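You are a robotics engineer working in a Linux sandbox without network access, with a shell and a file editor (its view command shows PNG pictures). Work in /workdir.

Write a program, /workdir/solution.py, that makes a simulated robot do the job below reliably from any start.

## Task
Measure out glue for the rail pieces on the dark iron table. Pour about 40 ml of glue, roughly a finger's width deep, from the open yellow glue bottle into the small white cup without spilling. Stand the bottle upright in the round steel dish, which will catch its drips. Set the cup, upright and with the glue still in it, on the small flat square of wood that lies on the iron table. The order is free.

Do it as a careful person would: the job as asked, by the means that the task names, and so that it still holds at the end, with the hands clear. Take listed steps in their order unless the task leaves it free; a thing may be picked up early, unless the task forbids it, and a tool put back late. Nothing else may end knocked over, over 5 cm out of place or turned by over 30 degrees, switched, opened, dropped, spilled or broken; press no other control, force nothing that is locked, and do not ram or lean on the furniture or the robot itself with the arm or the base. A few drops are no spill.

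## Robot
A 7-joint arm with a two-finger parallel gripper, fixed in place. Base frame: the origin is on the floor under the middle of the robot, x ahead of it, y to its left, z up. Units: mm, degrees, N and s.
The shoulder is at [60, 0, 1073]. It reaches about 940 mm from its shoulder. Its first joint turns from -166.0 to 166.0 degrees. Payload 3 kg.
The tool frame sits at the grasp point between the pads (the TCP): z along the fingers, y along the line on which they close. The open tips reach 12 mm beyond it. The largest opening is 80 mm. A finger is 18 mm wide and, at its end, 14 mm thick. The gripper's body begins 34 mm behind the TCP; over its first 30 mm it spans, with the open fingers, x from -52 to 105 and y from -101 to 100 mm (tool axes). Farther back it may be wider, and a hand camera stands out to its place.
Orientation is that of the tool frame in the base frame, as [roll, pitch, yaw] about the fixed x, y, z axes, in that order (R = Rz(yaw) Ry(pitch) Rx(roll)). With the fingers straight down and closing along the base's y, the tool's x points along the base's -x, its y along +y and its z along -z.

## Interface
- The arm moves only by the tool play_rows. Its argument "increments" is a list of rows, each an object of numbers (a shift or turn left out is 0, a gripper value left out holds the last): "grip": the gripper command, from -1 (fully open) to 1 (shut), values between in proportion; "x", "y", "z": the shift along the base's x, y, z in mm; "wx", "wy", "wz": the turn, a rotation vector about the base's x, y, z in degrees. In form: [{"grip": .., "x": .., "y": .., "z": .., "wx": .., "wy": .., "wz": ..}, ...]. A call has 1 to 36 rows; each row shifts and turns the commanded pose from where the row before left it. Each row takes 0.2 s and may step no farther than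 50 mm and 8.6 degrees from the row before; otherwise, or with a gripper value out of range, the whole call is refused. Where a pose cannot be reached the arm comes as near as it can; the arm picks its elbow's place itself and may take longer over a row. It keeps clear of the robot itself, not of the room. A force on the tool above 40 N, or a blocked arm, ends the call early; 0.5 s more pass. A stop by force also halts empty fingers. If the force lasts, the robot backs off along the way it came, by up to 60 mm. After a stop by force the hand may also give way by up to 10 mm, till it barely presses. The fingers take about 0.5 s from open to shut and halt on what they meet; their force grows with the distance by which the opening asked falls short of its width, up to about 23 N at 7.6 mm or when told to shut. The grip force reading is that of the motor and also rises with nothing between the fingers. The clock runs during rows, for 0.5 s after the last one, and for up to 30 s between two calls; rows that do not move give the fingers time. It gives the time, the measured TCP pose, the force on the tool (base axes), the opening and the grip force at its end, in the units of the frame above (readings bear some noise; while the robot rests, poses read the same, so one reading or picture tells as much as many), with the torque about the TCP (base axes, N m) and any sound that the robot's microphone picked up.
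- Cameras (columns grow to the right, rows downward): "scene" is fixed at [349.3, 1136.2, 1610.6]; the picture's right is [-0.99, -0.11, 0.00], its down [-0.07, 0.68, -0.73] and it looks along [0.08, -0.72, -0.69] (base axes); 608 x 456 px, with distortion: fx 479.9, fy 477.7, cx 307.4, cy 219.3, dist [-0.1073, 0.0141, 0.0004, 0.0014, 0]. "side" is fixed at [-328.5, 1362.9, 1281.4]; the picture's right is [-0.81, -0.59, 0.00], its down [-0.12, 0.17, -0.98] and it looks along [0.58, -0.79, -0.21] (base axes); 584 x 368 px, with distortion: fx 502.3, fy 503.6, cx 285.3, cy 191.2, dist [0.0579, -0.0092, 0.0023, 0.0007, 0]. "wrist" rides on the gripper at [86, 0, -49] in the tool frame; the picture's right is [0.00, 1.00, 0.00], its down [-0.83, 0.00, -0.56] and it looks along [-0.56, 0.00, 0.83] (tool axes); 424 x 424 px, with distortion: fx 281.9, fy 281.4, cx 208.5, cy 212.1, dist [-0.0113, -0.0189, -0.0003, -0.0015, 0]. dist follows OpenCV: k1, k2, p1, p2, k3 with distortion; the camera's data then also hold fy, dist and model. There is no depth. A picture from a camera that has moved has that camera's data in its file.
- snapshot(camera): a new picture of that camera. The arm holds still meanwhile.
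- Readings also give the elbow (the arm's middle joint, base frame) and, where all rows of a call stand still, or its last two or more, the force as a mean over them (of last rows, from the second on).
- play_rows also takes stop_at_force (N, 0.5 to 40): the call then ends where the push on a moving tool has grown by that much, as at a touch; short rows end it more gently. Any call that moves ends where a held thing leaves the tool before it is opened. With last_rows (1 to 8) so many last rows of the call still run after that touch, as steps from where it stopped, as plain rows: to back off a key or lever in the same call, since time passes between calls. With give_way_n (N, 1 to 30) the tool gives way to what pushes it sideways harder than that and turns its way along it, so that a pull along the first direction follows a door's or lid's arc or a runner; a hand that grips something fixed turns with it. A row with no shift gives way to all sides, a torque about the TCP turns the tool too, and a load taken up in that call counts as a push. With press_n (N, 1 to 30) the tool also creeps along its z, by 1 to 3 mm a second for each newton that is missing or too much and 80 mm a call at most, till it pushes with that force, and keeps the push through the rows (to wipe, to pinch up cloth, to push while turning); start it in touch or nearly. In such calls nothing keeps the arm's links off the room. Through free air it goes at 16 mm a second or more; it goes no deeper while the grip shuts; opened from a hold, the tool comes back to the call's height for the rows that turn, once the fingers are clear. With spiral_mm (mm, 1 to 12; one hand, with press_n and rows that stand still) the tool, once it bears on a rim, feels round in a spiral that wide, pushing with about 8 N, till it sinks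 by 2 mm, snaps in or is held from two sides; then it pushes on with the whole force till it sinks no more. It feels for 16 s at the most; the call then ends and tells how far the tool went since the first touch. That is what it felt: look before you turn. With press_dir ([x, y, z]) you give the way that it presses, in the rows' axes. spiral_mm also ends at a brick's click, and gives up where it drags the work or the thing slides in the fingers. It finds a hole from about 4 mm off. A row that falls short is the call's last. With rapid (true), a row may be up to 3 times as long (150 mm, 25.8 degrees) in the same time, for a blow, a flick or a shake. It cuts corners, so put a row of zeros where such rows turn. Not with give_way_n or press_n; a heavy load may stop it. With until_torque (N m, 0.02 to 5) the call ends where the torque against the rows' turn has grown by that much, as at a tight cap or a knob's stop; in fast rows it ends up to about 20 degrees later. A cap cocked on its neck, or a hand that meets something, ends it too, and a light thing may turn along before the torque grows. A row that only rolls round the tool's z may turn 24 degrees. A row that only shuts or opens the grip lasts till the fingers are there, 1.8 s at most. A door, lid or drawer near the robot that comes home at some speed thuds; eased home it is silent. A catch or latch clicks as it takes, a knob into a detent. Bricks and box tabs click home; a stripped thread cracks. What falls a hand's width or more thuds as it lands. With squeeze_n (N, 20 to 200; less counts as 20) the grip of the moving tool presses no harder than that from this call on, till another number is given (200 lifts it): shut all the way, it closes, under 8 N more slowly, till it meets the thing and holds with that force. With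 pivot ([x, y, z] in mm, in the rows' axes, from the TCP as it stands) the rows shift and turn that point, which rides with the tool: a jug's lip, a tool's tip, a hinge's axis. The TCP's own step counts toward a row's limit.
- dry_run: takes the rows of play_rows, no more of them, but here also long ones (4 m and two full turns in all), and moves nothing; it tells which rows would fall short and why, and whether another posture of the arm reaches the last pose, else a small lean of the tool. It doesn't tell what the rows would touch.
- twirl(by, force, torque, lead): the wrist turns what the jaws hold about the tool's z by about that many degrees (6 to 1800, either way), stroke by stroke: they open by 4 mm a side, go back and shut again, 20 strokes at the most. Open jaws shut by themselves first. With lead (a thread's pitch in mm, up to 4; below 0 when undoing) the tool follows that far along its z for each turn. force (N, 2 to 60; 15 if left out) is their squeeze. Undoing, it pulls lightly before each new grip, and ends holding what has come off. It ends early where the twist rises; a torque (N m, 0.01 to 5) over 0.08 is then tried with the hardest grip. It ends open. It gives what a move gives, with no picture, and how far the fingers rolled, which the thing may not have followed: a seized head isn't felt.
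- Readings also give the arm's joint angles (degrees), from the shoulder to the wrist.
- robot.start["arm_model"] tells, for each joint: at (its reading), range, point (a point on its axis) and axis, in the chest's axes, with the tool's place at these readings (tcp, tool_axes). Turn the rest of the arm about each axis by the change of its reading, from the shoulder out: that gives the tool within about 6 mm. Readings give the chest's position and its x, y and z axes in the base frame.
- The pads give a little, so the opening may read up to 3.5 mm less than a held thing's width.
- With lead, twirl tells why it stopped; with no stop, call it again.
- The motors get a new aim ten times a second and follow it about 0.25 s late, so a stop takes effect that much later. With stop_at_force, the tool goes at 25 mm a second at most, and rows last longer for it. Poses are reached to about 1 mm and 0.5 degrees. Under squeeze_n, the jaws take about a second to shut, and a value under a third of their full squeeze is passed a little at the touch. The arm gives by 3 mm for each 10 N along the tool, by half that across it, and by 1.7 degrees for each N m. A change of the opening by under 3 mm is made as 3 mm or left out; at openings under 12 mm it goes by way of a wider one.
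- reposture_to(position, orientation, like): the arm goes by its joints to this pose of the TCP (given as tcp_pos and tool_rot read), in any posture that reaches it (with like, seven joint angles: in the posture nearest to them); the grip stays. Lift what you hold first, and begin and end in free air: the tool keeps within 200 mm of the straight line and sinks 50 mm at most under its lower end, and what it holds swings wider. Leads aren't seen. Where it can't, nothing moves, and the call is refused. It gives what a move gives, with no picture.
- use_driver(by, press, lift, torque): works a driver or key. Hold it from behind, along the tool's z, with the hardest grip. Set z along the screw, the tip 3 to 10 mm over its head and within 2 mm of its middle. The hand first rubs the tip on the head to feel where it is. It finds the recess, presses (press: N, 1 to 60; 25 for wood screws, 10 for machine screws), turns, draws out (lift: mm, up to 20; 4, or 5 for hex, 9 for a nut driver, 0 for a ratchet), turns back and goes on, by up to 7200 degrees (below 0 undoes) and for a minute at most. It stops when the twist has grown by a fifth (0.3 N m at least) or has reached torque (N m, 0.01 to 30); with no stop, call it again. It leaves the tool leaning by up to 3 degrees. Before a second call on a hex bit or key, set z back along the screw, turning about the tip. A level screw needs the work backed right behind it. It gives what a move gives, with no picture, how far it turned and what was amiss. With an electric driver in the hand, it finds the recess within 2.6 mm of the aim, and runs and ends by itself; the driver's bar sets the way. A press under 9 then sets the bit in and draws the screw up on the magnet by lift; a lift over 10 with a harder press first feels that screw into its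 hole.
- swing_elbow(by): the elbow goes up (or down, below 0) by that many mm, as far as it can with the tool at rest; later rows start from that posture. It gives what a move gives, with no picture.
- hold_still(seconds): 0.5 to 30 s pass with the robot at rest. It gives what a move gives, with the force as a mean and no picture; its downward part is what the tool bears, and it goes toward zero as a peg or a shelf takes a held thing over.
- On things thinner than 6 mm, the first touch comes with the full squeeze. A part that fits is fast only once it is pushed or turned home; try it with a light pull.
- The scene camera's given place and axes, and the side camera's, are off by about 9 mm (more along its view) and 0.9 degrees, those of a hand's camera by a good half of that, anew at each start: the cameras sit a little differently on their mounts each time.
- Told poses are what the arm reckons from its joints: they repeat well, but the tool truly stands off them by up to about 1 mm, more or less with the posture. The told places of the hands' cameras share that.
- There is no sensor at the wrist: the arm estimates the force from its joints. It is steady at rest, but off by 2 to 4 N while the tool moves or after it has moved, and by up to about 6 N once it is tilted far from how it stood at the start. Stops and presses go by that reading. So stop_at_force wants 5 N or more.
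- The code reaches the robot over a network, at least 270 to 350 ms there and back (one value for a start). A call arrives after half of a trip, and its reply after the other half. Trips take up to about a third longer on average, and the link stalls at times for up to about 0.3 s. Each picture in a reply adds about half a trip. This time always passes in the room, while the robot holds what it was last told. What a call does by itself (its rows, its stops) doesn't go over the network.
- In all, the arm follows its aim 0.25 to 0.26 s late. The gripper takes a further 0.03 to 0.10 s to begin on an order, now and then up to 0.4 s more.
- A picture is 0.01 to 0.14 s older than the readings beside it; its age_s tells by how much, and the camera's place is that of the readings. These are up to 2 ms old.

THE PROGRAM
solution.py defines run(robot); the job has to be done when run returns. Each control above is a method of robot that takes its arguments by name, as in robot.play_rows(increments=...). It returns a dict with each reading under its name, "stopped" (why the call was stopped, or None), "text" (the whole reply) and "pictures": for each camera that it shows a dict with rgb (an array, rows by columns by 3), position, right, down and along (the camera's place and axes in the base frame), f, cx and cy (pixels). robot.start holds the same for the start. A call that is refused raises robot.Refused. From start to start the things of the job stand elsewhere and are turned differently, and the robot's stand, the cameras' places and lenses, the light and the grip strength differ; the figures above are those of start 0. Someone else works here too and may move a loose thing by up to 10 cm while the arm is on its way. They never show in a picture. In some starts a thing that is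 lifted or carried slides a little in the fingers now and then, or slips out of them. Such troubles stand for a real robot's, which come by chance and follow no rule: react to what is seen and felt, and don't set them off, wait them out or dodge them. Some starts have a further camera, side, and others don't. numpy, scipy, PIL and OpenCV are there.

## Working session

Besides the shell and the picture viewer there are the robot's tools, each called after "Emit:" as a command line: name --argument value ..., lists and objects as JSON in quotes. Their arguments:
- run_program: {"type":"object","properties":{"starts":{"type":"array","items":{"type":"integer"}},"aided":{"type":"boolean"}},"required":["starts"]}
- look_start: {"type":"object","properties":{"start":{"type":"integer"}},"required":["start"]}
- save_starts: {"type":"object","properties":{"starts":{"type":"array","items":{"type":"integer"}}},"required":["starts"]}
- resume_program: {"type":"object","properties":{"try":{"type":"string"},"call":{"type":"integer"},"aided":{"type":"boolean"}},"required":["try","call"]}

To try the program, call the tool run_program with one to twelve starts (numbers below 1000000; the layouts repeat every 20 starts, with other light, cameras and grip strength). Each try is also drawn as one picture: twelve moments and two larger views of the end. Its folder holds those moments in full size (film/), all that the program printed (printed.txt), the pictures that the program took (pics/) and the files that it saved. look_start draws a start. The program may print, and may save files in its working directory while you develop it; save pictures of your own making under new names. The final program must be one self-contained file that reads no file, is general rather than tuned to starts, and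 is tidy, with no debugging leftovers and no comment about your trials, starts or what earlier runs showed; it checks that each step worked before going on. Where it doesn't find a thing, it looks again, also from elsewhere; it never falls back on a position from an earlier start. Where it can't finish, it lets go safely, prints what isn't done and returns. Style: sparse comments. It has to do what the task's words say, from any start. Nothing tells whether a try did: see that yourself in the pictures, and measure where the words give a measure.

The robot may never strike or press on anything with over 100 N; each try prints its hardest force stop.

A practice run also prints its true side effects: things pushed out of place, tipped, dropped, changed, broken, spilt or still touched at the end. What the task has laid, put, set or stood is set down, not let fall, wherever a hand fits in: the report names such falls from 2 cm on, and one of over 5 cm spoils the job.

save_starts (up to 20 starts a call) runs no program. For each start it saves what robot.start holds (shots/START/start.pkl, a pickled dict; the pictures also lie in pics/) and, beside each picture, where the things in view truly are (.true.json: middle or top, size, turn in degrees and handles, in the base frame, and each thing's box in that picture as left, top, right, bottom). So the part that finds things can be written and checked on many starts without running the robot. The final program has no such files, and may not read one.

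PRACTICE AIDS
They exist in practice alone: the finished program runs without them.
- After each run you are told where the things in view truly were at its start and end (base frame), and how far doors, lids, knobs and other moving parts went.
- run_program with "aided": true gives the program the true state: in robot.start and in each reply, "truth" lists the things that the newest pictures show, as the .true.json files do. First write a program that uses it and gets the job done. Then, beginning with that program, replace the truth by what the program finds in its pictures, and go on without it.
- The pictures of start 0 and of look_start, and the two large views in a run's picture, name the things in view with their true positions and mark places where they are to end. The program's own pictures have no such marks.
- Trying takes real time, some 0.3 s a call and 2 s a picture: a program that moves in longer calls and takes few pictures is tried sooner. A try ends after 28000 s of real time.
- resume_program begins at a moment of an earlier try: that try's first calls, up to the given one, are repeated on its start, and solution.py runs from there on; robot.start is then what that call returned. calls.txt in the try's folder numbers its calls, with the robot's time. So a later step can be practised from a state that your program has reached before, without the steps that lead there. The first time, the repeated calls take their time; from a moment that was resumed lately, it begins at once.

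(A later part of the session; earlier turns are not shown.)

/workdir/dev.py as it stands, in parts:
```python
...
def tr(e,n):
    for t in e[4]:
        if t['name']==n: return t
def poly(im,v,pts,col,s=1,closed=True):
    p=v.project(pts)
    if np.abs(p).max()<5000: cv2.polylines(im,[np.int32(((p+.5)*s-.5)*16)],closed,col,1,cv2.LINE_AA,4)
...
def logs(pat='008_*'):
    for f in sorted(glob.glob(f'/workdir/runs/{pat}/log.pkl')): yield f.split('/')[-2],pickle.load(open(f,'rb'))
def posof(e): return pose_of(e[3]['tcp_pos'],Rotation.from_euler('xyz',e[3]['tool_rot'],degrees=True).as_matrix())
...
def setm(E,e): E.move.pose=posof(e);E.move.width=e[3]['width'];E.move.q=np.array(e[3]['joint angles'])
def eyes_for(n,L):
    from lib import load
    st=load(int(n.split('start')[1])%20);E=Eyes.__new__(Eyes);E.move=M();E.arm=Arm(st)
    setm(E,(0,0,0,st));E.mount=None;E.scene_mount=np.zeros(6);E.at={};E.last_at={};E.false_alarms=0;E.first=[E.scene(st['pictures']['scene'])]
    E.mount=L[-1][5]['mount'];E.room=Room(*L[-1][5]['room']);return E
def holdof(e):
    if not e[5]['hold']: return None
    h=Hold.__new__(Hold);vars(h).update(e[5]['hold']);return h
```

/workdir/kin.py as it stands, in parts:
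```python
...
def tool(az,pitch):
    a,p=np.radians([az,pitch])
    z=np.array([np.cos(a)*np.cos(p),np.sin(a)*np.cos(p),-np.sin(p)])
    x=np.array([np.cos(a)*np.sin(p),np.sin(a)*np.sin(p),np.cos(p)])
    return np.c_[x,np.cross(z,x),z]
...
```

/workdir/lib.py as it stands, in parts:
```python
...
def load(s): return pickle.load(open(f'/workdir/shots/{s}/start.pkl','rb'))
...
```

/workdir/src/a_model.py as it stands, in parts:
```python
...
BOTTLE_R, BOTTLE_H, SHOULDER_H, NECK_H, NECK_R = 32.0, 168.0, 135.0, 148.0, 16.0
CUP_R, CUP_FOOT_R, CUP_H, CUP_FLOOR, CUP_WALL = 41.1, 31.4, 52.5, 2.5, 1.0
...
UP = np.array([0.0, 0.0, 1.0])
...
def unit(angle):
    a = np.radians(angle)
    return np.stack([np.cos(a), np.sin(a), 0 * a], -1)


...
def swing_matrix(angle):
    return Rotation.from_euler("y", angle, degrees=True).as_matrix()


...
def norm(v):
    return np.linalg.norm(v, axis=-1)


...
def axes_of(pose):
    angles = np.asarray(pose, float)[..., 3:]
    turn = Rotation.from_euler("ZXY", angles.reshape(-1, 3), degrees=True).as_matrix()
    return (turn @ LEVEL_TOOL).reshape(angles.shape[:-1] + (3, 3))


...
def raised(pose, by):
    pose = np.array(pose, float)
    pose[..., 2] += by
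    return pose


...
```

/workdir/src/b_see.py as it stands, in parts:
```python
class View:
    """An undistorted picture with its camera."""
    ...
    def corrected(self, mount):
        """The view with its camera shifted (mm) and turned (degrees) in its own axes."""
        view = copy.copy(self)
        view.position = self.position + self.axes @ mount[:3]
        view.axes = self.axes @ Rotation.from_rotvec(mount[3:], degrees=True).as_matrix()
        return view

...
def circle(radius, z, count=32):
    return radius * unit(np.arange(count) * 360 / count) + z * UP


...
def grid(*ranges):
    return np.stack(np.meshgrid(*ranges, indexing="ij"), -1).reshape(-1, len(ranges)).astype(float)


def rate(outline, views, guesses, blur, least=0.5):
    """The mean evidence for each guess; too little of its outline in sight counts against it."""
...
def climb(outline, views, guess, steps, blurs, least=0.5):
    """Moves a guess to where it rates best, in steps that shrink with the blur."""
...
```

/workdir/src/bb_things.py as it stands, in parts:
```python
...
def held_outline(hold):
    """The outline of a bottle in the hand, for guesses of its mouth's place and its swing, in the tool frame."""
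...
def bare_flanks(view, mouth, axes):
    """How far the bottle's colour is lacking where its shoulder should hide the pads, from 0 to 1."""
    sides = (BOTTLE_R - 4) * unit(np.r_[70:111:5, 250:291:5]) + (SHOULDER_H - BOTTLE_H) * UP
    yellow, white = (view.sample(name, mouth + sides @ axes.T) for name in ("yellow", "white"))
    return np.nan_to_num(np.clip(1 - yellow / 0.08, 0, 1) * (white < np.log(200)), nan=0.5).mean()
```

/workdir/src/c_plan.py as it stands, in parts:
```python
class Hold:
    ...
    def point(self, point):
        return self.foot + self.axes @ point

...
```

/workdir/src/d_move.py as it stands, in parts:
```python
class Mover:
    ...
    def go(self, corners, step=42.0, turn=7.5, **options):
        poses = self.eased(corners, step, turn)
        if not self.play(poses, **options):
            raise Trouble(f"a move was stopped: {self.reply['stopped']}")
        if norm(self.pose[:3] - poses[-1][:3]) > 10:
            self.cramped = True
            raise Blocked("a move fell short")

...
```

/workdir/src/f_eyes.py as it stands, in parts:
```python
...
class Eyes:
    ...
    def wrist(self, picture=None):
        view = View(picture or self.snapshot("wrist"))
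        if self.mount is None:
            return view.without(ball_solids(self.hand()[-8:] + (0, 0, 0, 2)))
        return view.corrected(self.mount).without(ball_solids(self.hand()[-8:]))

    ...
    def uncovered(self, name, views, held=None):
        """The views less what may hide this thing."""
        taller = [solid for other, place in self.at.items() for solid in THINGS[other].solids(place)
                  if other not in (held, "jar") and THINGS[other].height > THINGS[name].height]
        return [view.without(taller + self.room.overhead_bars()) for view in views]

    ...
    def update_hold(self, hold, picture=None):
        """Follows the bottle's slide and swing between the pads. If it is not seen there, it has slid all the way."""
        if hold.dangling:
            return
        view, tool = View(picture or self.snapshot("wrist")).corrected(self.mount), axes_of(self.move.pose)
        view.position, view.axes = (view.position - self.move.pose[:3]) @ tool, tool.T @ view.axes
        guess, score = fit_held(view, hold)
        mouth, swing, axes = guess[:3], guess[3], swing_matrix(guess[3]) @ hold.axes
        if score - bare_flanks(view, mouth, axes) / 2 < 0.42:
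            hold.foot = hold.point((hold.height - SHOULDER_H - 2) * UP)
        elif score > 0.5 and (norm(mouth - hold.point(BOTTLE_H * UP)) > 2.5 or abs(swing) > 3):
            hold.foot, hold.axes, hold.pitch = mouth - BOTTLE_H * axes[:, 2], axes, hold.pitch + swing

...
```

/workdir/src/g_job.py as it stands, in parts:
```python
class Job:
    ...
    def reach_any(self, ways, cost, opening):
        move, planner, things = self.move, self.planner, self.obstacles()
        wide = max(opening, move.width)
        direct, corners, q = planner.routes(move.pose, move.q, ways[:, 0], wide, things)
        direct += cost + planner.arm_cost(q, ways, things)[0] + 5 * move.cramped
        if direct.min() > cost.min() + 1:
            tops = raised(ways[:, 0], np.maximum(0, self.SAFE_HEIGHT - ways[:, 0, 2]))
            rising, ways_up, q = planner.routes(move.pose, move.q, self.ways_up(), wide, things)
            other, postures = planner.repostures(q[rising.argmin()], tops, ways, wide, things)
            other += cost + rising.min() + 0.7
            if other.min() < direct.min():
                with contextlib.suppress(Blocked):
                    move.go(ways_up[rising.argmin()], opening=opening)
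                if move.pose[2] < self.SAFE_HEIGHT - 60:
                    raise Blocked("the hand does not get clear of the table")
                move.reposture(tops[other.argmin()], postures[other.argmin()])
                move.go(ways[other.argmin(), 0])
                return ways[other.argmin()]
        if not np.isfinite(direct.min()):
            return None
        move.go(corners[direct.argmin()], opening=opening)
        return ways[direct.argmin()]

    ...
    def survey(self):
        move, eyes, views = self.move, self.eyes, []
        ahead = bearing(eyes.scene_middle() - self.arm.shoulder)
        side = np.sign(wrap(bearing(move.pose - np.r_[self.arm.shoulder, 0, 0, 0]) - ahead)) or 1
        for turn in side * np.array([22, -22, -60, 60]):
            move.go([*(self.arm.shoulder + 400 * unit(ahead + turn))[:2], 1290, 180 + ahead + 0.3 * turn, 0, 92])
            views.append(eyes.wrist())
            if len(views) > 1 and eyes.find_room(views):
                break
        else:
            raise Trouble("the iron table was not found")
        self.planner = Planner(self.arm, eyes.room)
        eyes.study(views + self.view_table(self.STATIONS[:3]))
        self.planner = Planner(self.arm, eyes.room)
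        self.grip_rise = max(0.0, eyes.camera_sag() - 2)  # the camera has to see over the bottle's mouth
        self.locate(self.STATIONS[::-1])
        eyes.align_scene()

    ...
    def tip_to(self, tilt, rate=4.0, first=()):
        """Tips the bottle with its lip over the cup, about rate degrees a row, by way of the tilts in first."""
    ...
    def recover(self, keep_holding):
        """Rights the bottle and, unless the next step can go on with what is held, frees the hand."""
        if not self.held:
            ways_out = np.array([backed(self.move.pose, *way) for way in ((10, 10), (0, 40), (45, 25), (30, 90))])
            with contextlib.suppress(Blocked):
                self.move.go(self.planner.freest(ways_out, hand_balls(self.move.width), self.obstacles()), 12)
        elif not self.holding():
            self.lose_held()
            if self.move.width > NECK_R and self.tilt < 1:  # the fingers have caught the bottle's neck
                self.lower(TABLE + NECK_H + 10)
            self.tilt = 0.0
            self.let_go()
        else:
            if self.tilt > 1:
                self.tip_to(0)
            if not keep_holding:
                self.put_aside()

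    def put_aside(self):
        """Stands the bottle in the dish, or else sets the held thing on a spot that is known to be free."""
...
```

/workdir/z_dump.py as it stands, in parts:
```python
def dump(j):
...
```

View /workdir/h5.png

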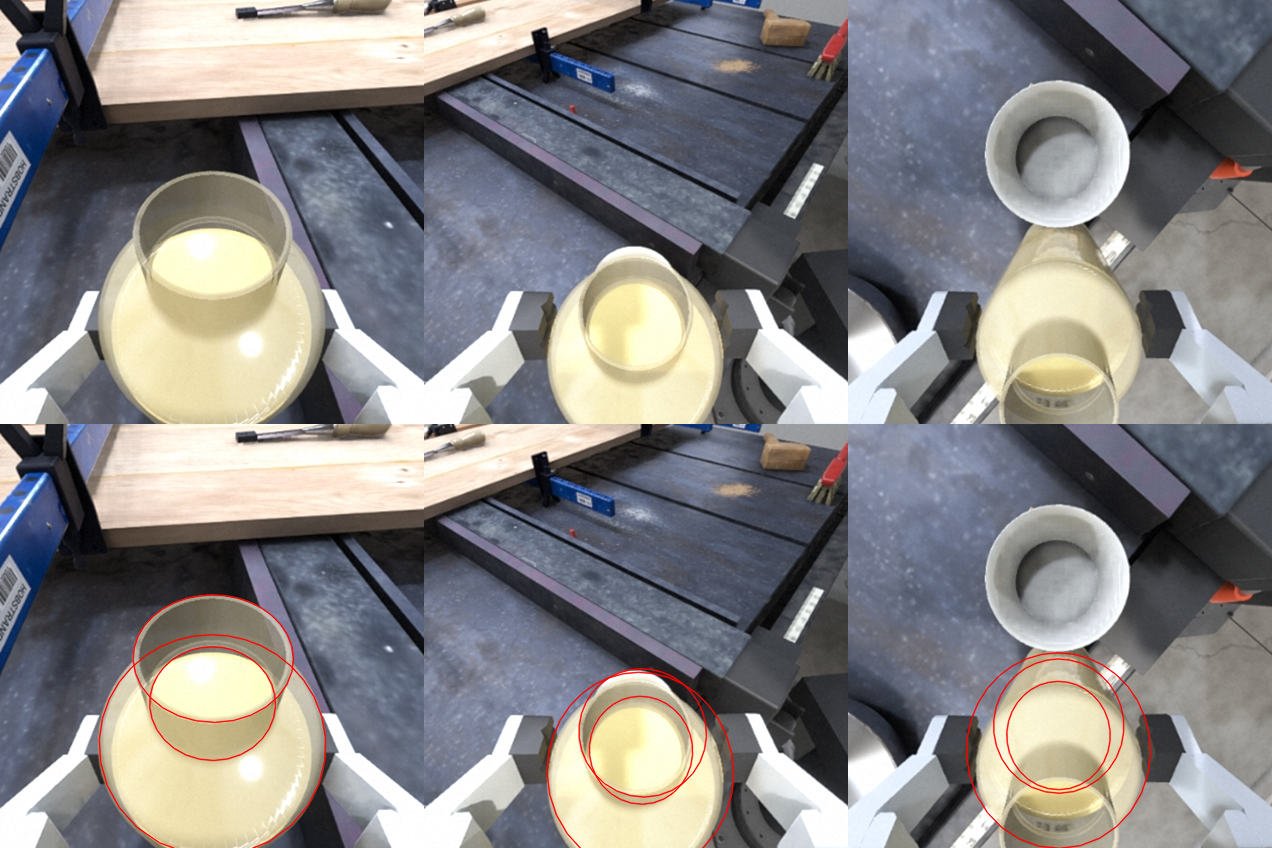

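```bash
cd /workdir && cat > t_h21.py <<'E'
from dev import *
from multiprocessing import Pool
def frames():
    out=[]
    for f in sorted(glob.glob('runs/02[0-9]*/log.pkl')+glob.glob('runs/03*/log.pkl')):
        try: L=pickle.load(open(f,'rb'))
        except Exception: continue
        n=f.split('/')[-2]
        for i,e in enumerate(L):
            if e[1]=='wrist' and e[5]['held']=='bottle' and e[5]['hold'] and tr(e,B):
                t=tr(e,B);p=posof(e);c=(np.array(t['centre'])-p[:3])@axes_of(p)
                if 44<norm(c)<90: out.append((n,i,e,c,e[5]['mount']))
    return out
if __name__=='__main__':
    F=frames();pickle.dump(F,open('dangle.pkl','wb'))
    for n,i,e,c,m in F: print(n,i,e[0][-20:],c,round(84+norm(c)),round(np.degrees(np.arctan2(c[2],-c[0]))),tr(e,B)['tilt'],round(posof(e)[5]),end=' | ')
E
python t_h21.py | cut -c1-5000
```

```text
028_start114 31 our/carry/check_hold [-52.4   6.3  15.7] 139 17 10 15 | 028_start114 32 pour/settled [-52.4   6.3  15.7] 139 17 10 15 | 028_start114 34 pour/gauge/gauge [-50.9   5.2  20.7] 139 22 35 64 | 028_start114 35 trickle/gauge/gauge [-50.9   5.2  20.7] 139 22 35 64 | 028_start114 36 trickle/gauge/gauge [-50.4   4.9  21.7] 139 23 37 66 | 028_start114 37 trickle/gauge/gauge [-51.1   5.2  18. ] 138 19 42 68 | 028_start114 38 trickle/gauge/gauge [-51.8   4.3  17.5] 139 19 46 70 | 028_start114 39 trickle/gauge/gauge [-52.7   4.6  15.5] 139 16 50 72 | 028_start114 40 trickle/gauge/gauge [-52.5   4.5  15.4] 139 16 52 74 | 028_start114 41 trickle/gauge/gauge [-53.1   5.1  15.4] 140 16 54 76 | 028_start114 42 trickle/gauge/gauge [-53.4   4.   15.8] 140 16 55 77 | 028_start114 43 trickle/gauge/gauge [-53.1   4.2  15.4] 140 16 57 79 | 028_start114 44 trickle/gauge/gauge [-52.6   4.2  16. ] 139 17 58 80 | 028_start114 45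 trickle/gauge/gauge [-52.3   4.1  17. ] 139 18 59 82 | 028_start114 46 trickle/gauge/gauge [-52.4   4.4  16.2] 139 17 60 83 | 028_start114 47 trickle/gauge/gauge [-52.7   4.1  16.7] 139 18 60 85 | 028_start114 48 trickle/gauge/gauge [-52.3   4.4  17.5] 139 19 61 86 | 028_start114 49 trickle/gauge/gauge [-52.1   3.9  18.3] 139 19 62 87 | 028_start114 50 trickle/gauge/gauge [-51.4   4.   17.8] 139 19 63 88 | 028_start114 51 trickle/gauge/gauge [-52.3   3.6  18.4] 140 19 63 90 | 028_start114 52 trickle/gauge/gauge [-52.2   4.1  18.9] 140 20 64 91 | 028_start114 53 trickle/gauge/gauge [-51.3   3.6  21.9] 140 23 63 92 | 028_start114 54 trickle/gauge/gauge [-50.4   3.6  21.3] 139 23 64 94 | 028_start114 55 trickle/gauge/gauge [-51.    2.8  21.2] 139 23 66 96 | 028_start114 56 trickle/gauge/gauge [-50.6   3.3  21.9] 139 23 68 98 | 028_start114 57 trickle/gauge/gauge [-50.7   3.6  22.4] 140 24 69 99 | 028_start114 58 trickle/gauge/gauge [-50.7   3.3  21.2] 139 23 71 101 | 028_start114 59 trickle/gauge/gauge [-50.3   3.8  20.7] 139 22 73 102 | 028_start114 60 trickle/gauge/gauge [-50.7   3.8  20.8] 139 22 74 104 | 028_start114 61 trickle/gauge/gauge [-50.3   3.5  22.2] 139 24 75 105 | 028_start114 62 trickle/gauge/gauge [-50.4   3.5  21.7] 139 23 76 106 | 028_start114 63 trickle/gauge/gauge [-50.6   3.2  22.2] 139 24 78 108 | 028_start114 64 trickle/gauge/gauge [-50.9   3.1  21.2] 139 23 79 109 | 028_start114 65 trickle/gauge/gauge [-50.6   2.9  21.5] 139 23 80 110 | 028_start114 66 trickle/gauge/gauge [-50.8   3.1  21. ] 139 22 81 111 | 028_start114 67 trickle/gauge/gauge [-51.2   3.2  21.7] 140 23 82 112 | 028_start114 68 trickle/gauge/gauge [-51.    3.5  21.6] 140 23 83 113 | 028_start114 69 trickle/gauge/gauge [-50.7   3.7  21.5] 139 23 84 114 | 028_start114 70 trickle/gauge/gauge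 [-51.    3.1  21.5] 139 23 85 115 | 028_start114 71 trickle/gauge/gauge [-50.3   3.5  21.7] 139 23 86 116 | 028_start114 72 pour/gauge/gauge [-51.1   3.4  22.3] 140 24 76 106 | 028_start114 73 pour/gauge/gauge [-51.1   3.4  22.3] 140 24 76 106 | 028_start114 74 pour/gauge/gauge [-51.1   3.4  22.3] 140 24 76 106 | 028_start114 75 put/carry/check_hold [-53.7   3.1  16.3] 140 17 13 35 | 028_start114 76 put/set_down/settled [-54.5   2.6  15.4] 141 16 15 36 | 028_start114 78 put/set_down/settled [-53.1   2.6  16.1] 139 17 14 37 | 028_start114 80 put/set_down [-51.8   2.3  17.9] 139 19 12 37 | 032_start715 31 our/carry/check_hold [-59.   -0.2  12.8] 144 12 1 15 | 032_start715 32 pour/settled [-59.   -0.2  12.8] 144 12 1 15 | 032_start715 34 pour/gauge/gauge [-37.6  -0.   50. ] 147 53 3 65 | 032_start715 35 ide/set_down/settled [-54.3   0.7  29.8] 146 29 19 15 | 
```

```bash
cd /workdir && cat > t_h22.py <<'E'
from dev import *
import time
F=pickle.load(open('dangle.pkl','rb'));ims=[]
def outl(hold):
    o=held_outline(hold)
    def f(view,g,blur):
        change = 0.005 * norm(g[:, :3] - hold.point(BOTTLE_H * UP)) + 0.004 * np.abs(g[:, 3])
        return o(view,g,blur)+change[:,None]
    return f
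for n,i,e,c,m in [f for f in F if f[1] in (31,34,35,75,76,80)]:
    h=holdof(e);h.foot=h.point((h.height-142)*UP);p=posof(e);v=View(e[2]).corrected(m);tool=axes_of(p)
    v.position,v.axes=(v.position-p[:3])@tool,tool.T@v.axes
    t=time.time()
    slide, ahead, aside, swing = grid(np.arange(-8, 10, 1.5), np.arange(-3.6, 6.1, 1.2), (-3,-1.5, 0, 1.5,3), np.arange(-10, 55, 3)).T
    mouths = h.point(BOTTLE_H * UP) + np.c_[ahead, aside, slide] @ h.axes.T
    G = np.c_[(swing_matrix(swing) @ mouths[..., None])[..., 0], swing]
    sc=rate(outl(h),[v],G,2.5,.3)
    g,s=max((climb(outl(h), [v], g, (0.7, 0.5, 0.7, 2), (2.5, 1.3), 0.3) for g in G[np.argsort(-sc)[:18:6]]), key=lambda item: item[1])
    ax=swing_matrix(g[3])@h.axes
    print(n,i,'true c',c,'est c',g[:3]-84*ax[:,2],'pitch',round(h.pitch+g[3]),round(s,2),round(bare_flanks(v,g[:3],ax),2),round(time.time()-t,1))
    im=v.rgb[:,:,::-1].copy()
    for r,z in ((16,168),(32,135)): poly(im,v,g[:3]+circle(r,z-168)@ax.T,(0,0,255))
    ims.append(im)
cv2.imwrite('h5.png',np.vstack([np.hstack(ims[k:k+3]) for k in (0,3,6)]))
E
python t_h22.py
```

```text
028_start114 31 true c [-52.4   6.3  15.7] est c [-42.8  -3.   35.3] pitch 38 0.61 0.26 0.5
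028_start114 34 true c [-50.9   5.2  20.7] est c [-54.    0.1  12.9] pitch 18 0.61 0.0 0.6
028_start114 35 true c [-50.9   5.2  20.7] est c [-55.    1.1  19.7] pitch 21 0.6 0.0 0.5
028_start114 75 true c [-53.7   3.1  16.3] est c [-36.1  -0.6  45.4] pitch 47 0.7 0.13 0.5
028_start114 76 true c [-54.5   2.6  15.4] est c [-42.4  -0.1  23.7] pitch 31 0.69 0.13 0.5
028_start114 80 true c [-51.8   2.3  17.9] est c [-29.   -0.6  45.8] pitch 52 0.7 0.02 0.6
032_start715 31 true c [-59.   -0.2  12.8] est c [-56.7  -0.1  17.8] pitch 17 0.78 0.0 0.5
032_start715 34 true c [-37.6  -0.   50. ] est c [-20.   -0.4  45.2] pitch 66 0.6 0.08 0.5
032_start715 35 true c [-54.3   0.7  29.8] est c [-55.8   0.5  17.6] pitch 19 0.66 0.0 0.5
```

View /workdir/h5.png

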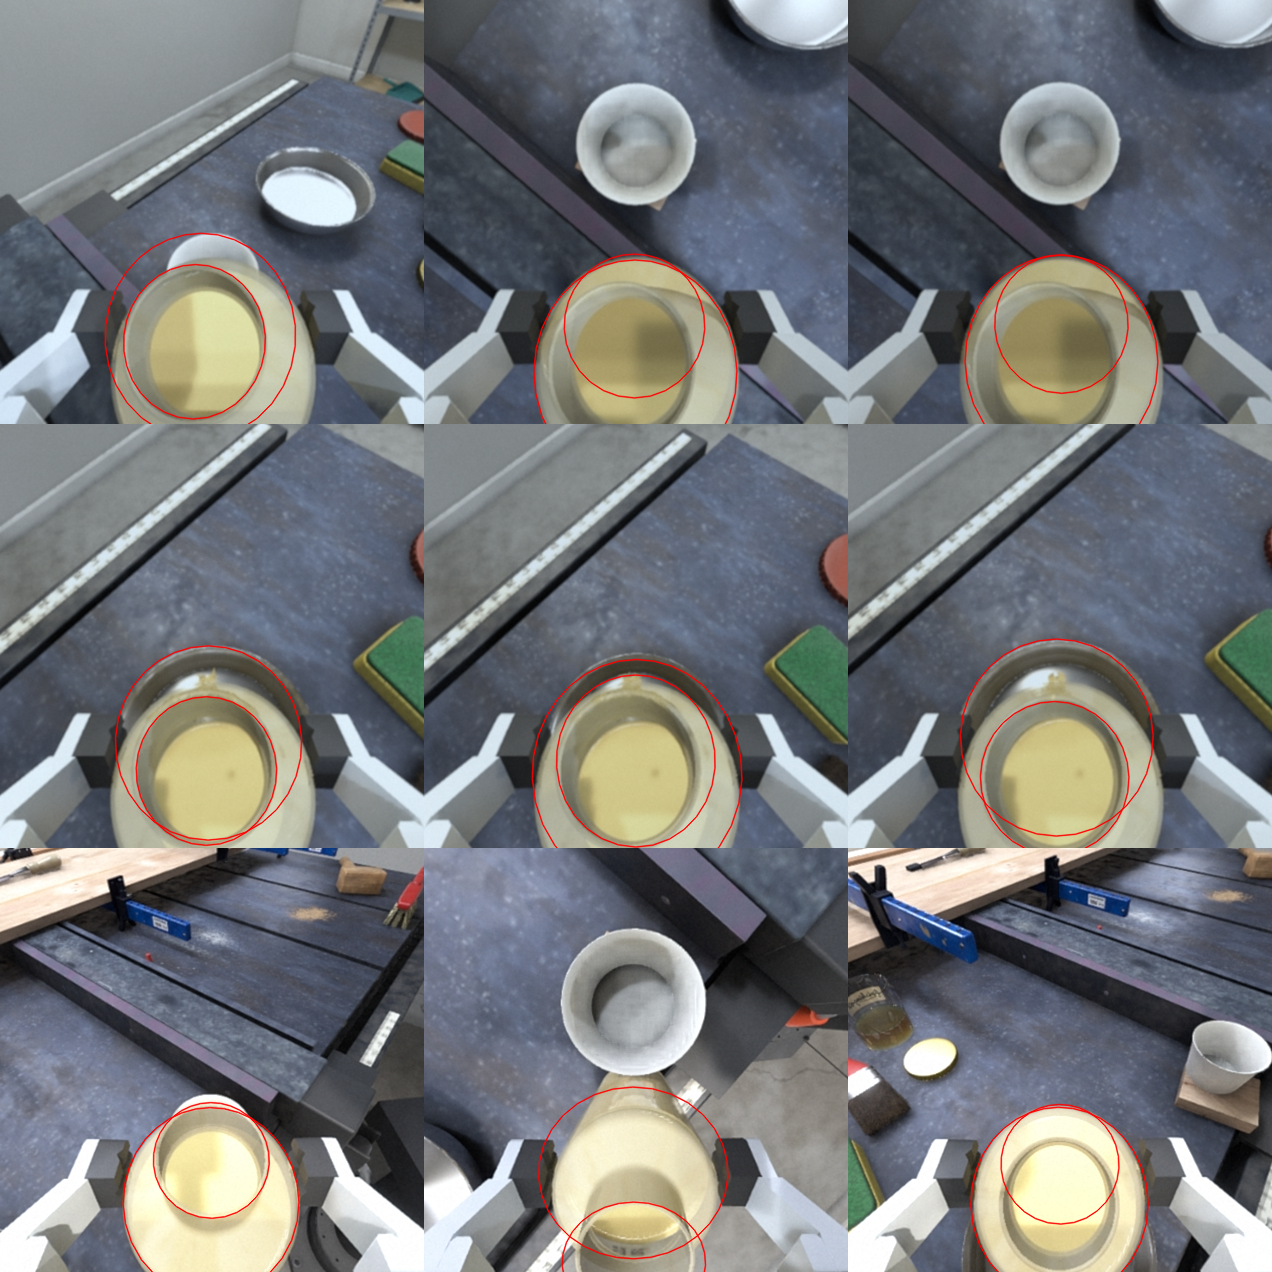

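```bash
cd /workdir && python - <<'E'
def sub(f,a,b):
    s=open(f).read();assert s.count(a)==1,(f,a,s.count(a));open(f,'w').write(s.replace(a,b))
sub('src/f_eyes.py','''        if score - bare_flanks(view, mouth, axes) / 2 < 0.42:
            hold.foot = hold.point((hold.height - SHOULDER_H - 2) * UP)
        elif score > 0.5 and (norm(mouth - hold.point(BOTTLE_H * UP)) > 2.5 or abs(swing) > 3):
''','''        shift = norm(mouth - hold.point(BOTTLE_H * UP))
        if score - bare_flanks(view, mouth, axes) / 2 < (0.42 if shift < 8 else 0.5):
            hold.foot = hold.point((hold.height - SHOULDER_H - 2) * UP)
        elif score > 0.5 and (shift > 2.5 or abs(swing) > 3):
''')
sub('src/g_job.py','''            if self.tilt > 1:
                self.tip_to(0)
''','''            if self.tilt > 1:
                if self.hold.dangling:  # its foot may hang beside the cup
                    self.lips = raised(self.lips, 80)
                    self.move.go(raised(self.move.aim, 80))
                self.tip_to(0)
''')
sub('src/g_job.py','''            move.go([*(self.arm.shoulder + 400 * unit(ahead + turn))[:2], 1290, 180 + ahead + 0.3 * turn, 0, 92])
''','''            with contextlib.suppress(Blocked):
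                move.go([*(self.arm.shoulder + 400 * unit(ahead + turn))[:2], 1290, 180 + ahead + 0.3 * turn, 0, 92])
''')
E
cat src/*.py | awk 'length>120'; grep -B8 -A14 "^Trying" runs/032_start718/out.txt | cut -c1-140; python - <<'E'
from dev import *
n,L=next(logs('032_start715'));E=eyes_for(n,L);ims=[]
for i in (43,44,45):
    e=L[i];setm(E,e);E.at=dict(e[5]['at']);E.snapshot=lambda c:e[2]
    near = grid(np.arange(-5, 6), np.arange(-5, 6), [0], [0]) + np.r_[E.at['cup'], 0]
    v=E.uncovered('cup',[E.wrist()]);s=rate(rim_outline,v,near,1.5,.25);print(i,s.max(),near[s.argmax()],E.at['cup'],tr(e,C))
    im=v[0].rgb[:,:,::-1].copy();im[v[0].seen==0]//=2;poly(im,v[0],near[s.argmax()][:3]+circle(CUP_R+1.5,CUP_H,72),(0,0,255));ims.append(im)
cv2.imwrite('h5.png',np.hstack(ims))
E
```

```text
   76.2 148.1 1.0 
   78.1 137.6 1.0 
   80.0 127.9 1.0 
   81.9 118.2 1.0 
   83.8 109.1 1.0 
   86.0 109.2 1.0 
   hold [-105.3    0.3   28.9] 13.8
   stop 91.6 stopped in row 6: the held thing left the tool; the commande [768.3, -311.3, 1056.8] 0.0 [-0.7, -2.0, 1.2]
Trying again: a move was stopped: stopped in row 6: the held thing left the tool; the commanded pose is now the measured one.
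   seek 2 c[ 0. -0.  0.] d[0. 2. 0.] w[1. 1. 0.] b[1. 1. 0.] True
106.6 pour [ 675. -178. 1164.  150.   -0.   68.] 79.6 0.0
106.6 take bottle [ 675. -178. 1164.  150.   -0.   68.] 79.6 0.0
   rev {} c[ 0. -0.  0.] d[0. 2. 0.] w[1. 1. 0.] b[1. 1. 0.]
   117.5 147.6 1.0 
   119.4 138.7 1.0 
   121.3 128.6 1.0 
   123.2 118.3 1.0 
   125.2 108.7 1.0 
   127.3 108.7 1.0 
   hold [-105.     0.4   28.1] 14.0
   rev {} c[ 0. -0.  0.] d[0. 2. 0.] w[1. 1. 0.]
   144.0 50.0 0.0
144.0 trickle [ 589. -117. 1000.  132.    0.   64.] 61.2 29.6
43 0.7597475808764261 [483.1 -41.9 879.5   0. ] [483.1 -41.9 879.5] {'name': 'glue cup', 'centre': [483.0, -43.0, 906.0], 'size': [82.0, 80.0, 53.0], 'yaw': 149.0, 'tilt': 0, 'foot_top_z': [879.0, 932.0]}
44 0.4733688717796689 [483.1 -40.9 879.5   0. ] [483.1 -41.9 879.5] {'name': 'glue cup', 'centre': [483.0, -43.0, 906.0], 'size': [82.0, 80.0, 53.0], 'yaw': 149.0, 'tilt': 0, 'foot_top_z': [879.0, 932.0]}
45 0.20804920602352062 [482.1 -44.9 879.5   0. ] [483.1 -41.9 879.5] {'name': 'glue cup', 'centre': [483.0, -43.0, 906.0], 'size': [82.0, 80.0, 53.0], 'yaw': 149.0, 'tilt': 0, 'foot_top_z': [879.0, 932.0]}
```

View /workdir/h5.png

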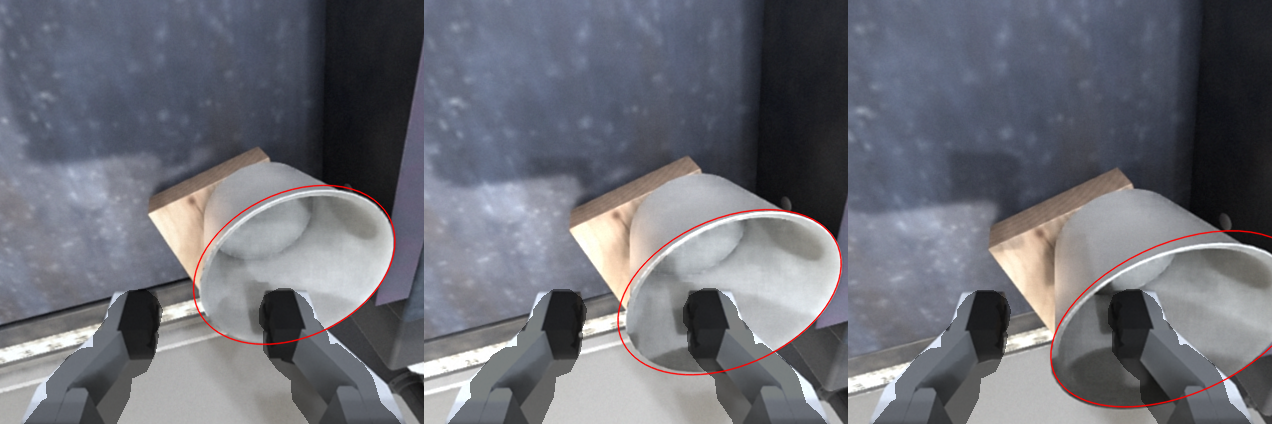

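```bash
cd /workdir && rm -rf runs/*/pics; cat src/*.py z_log.py > solution.py
```

```text
(no output)
```

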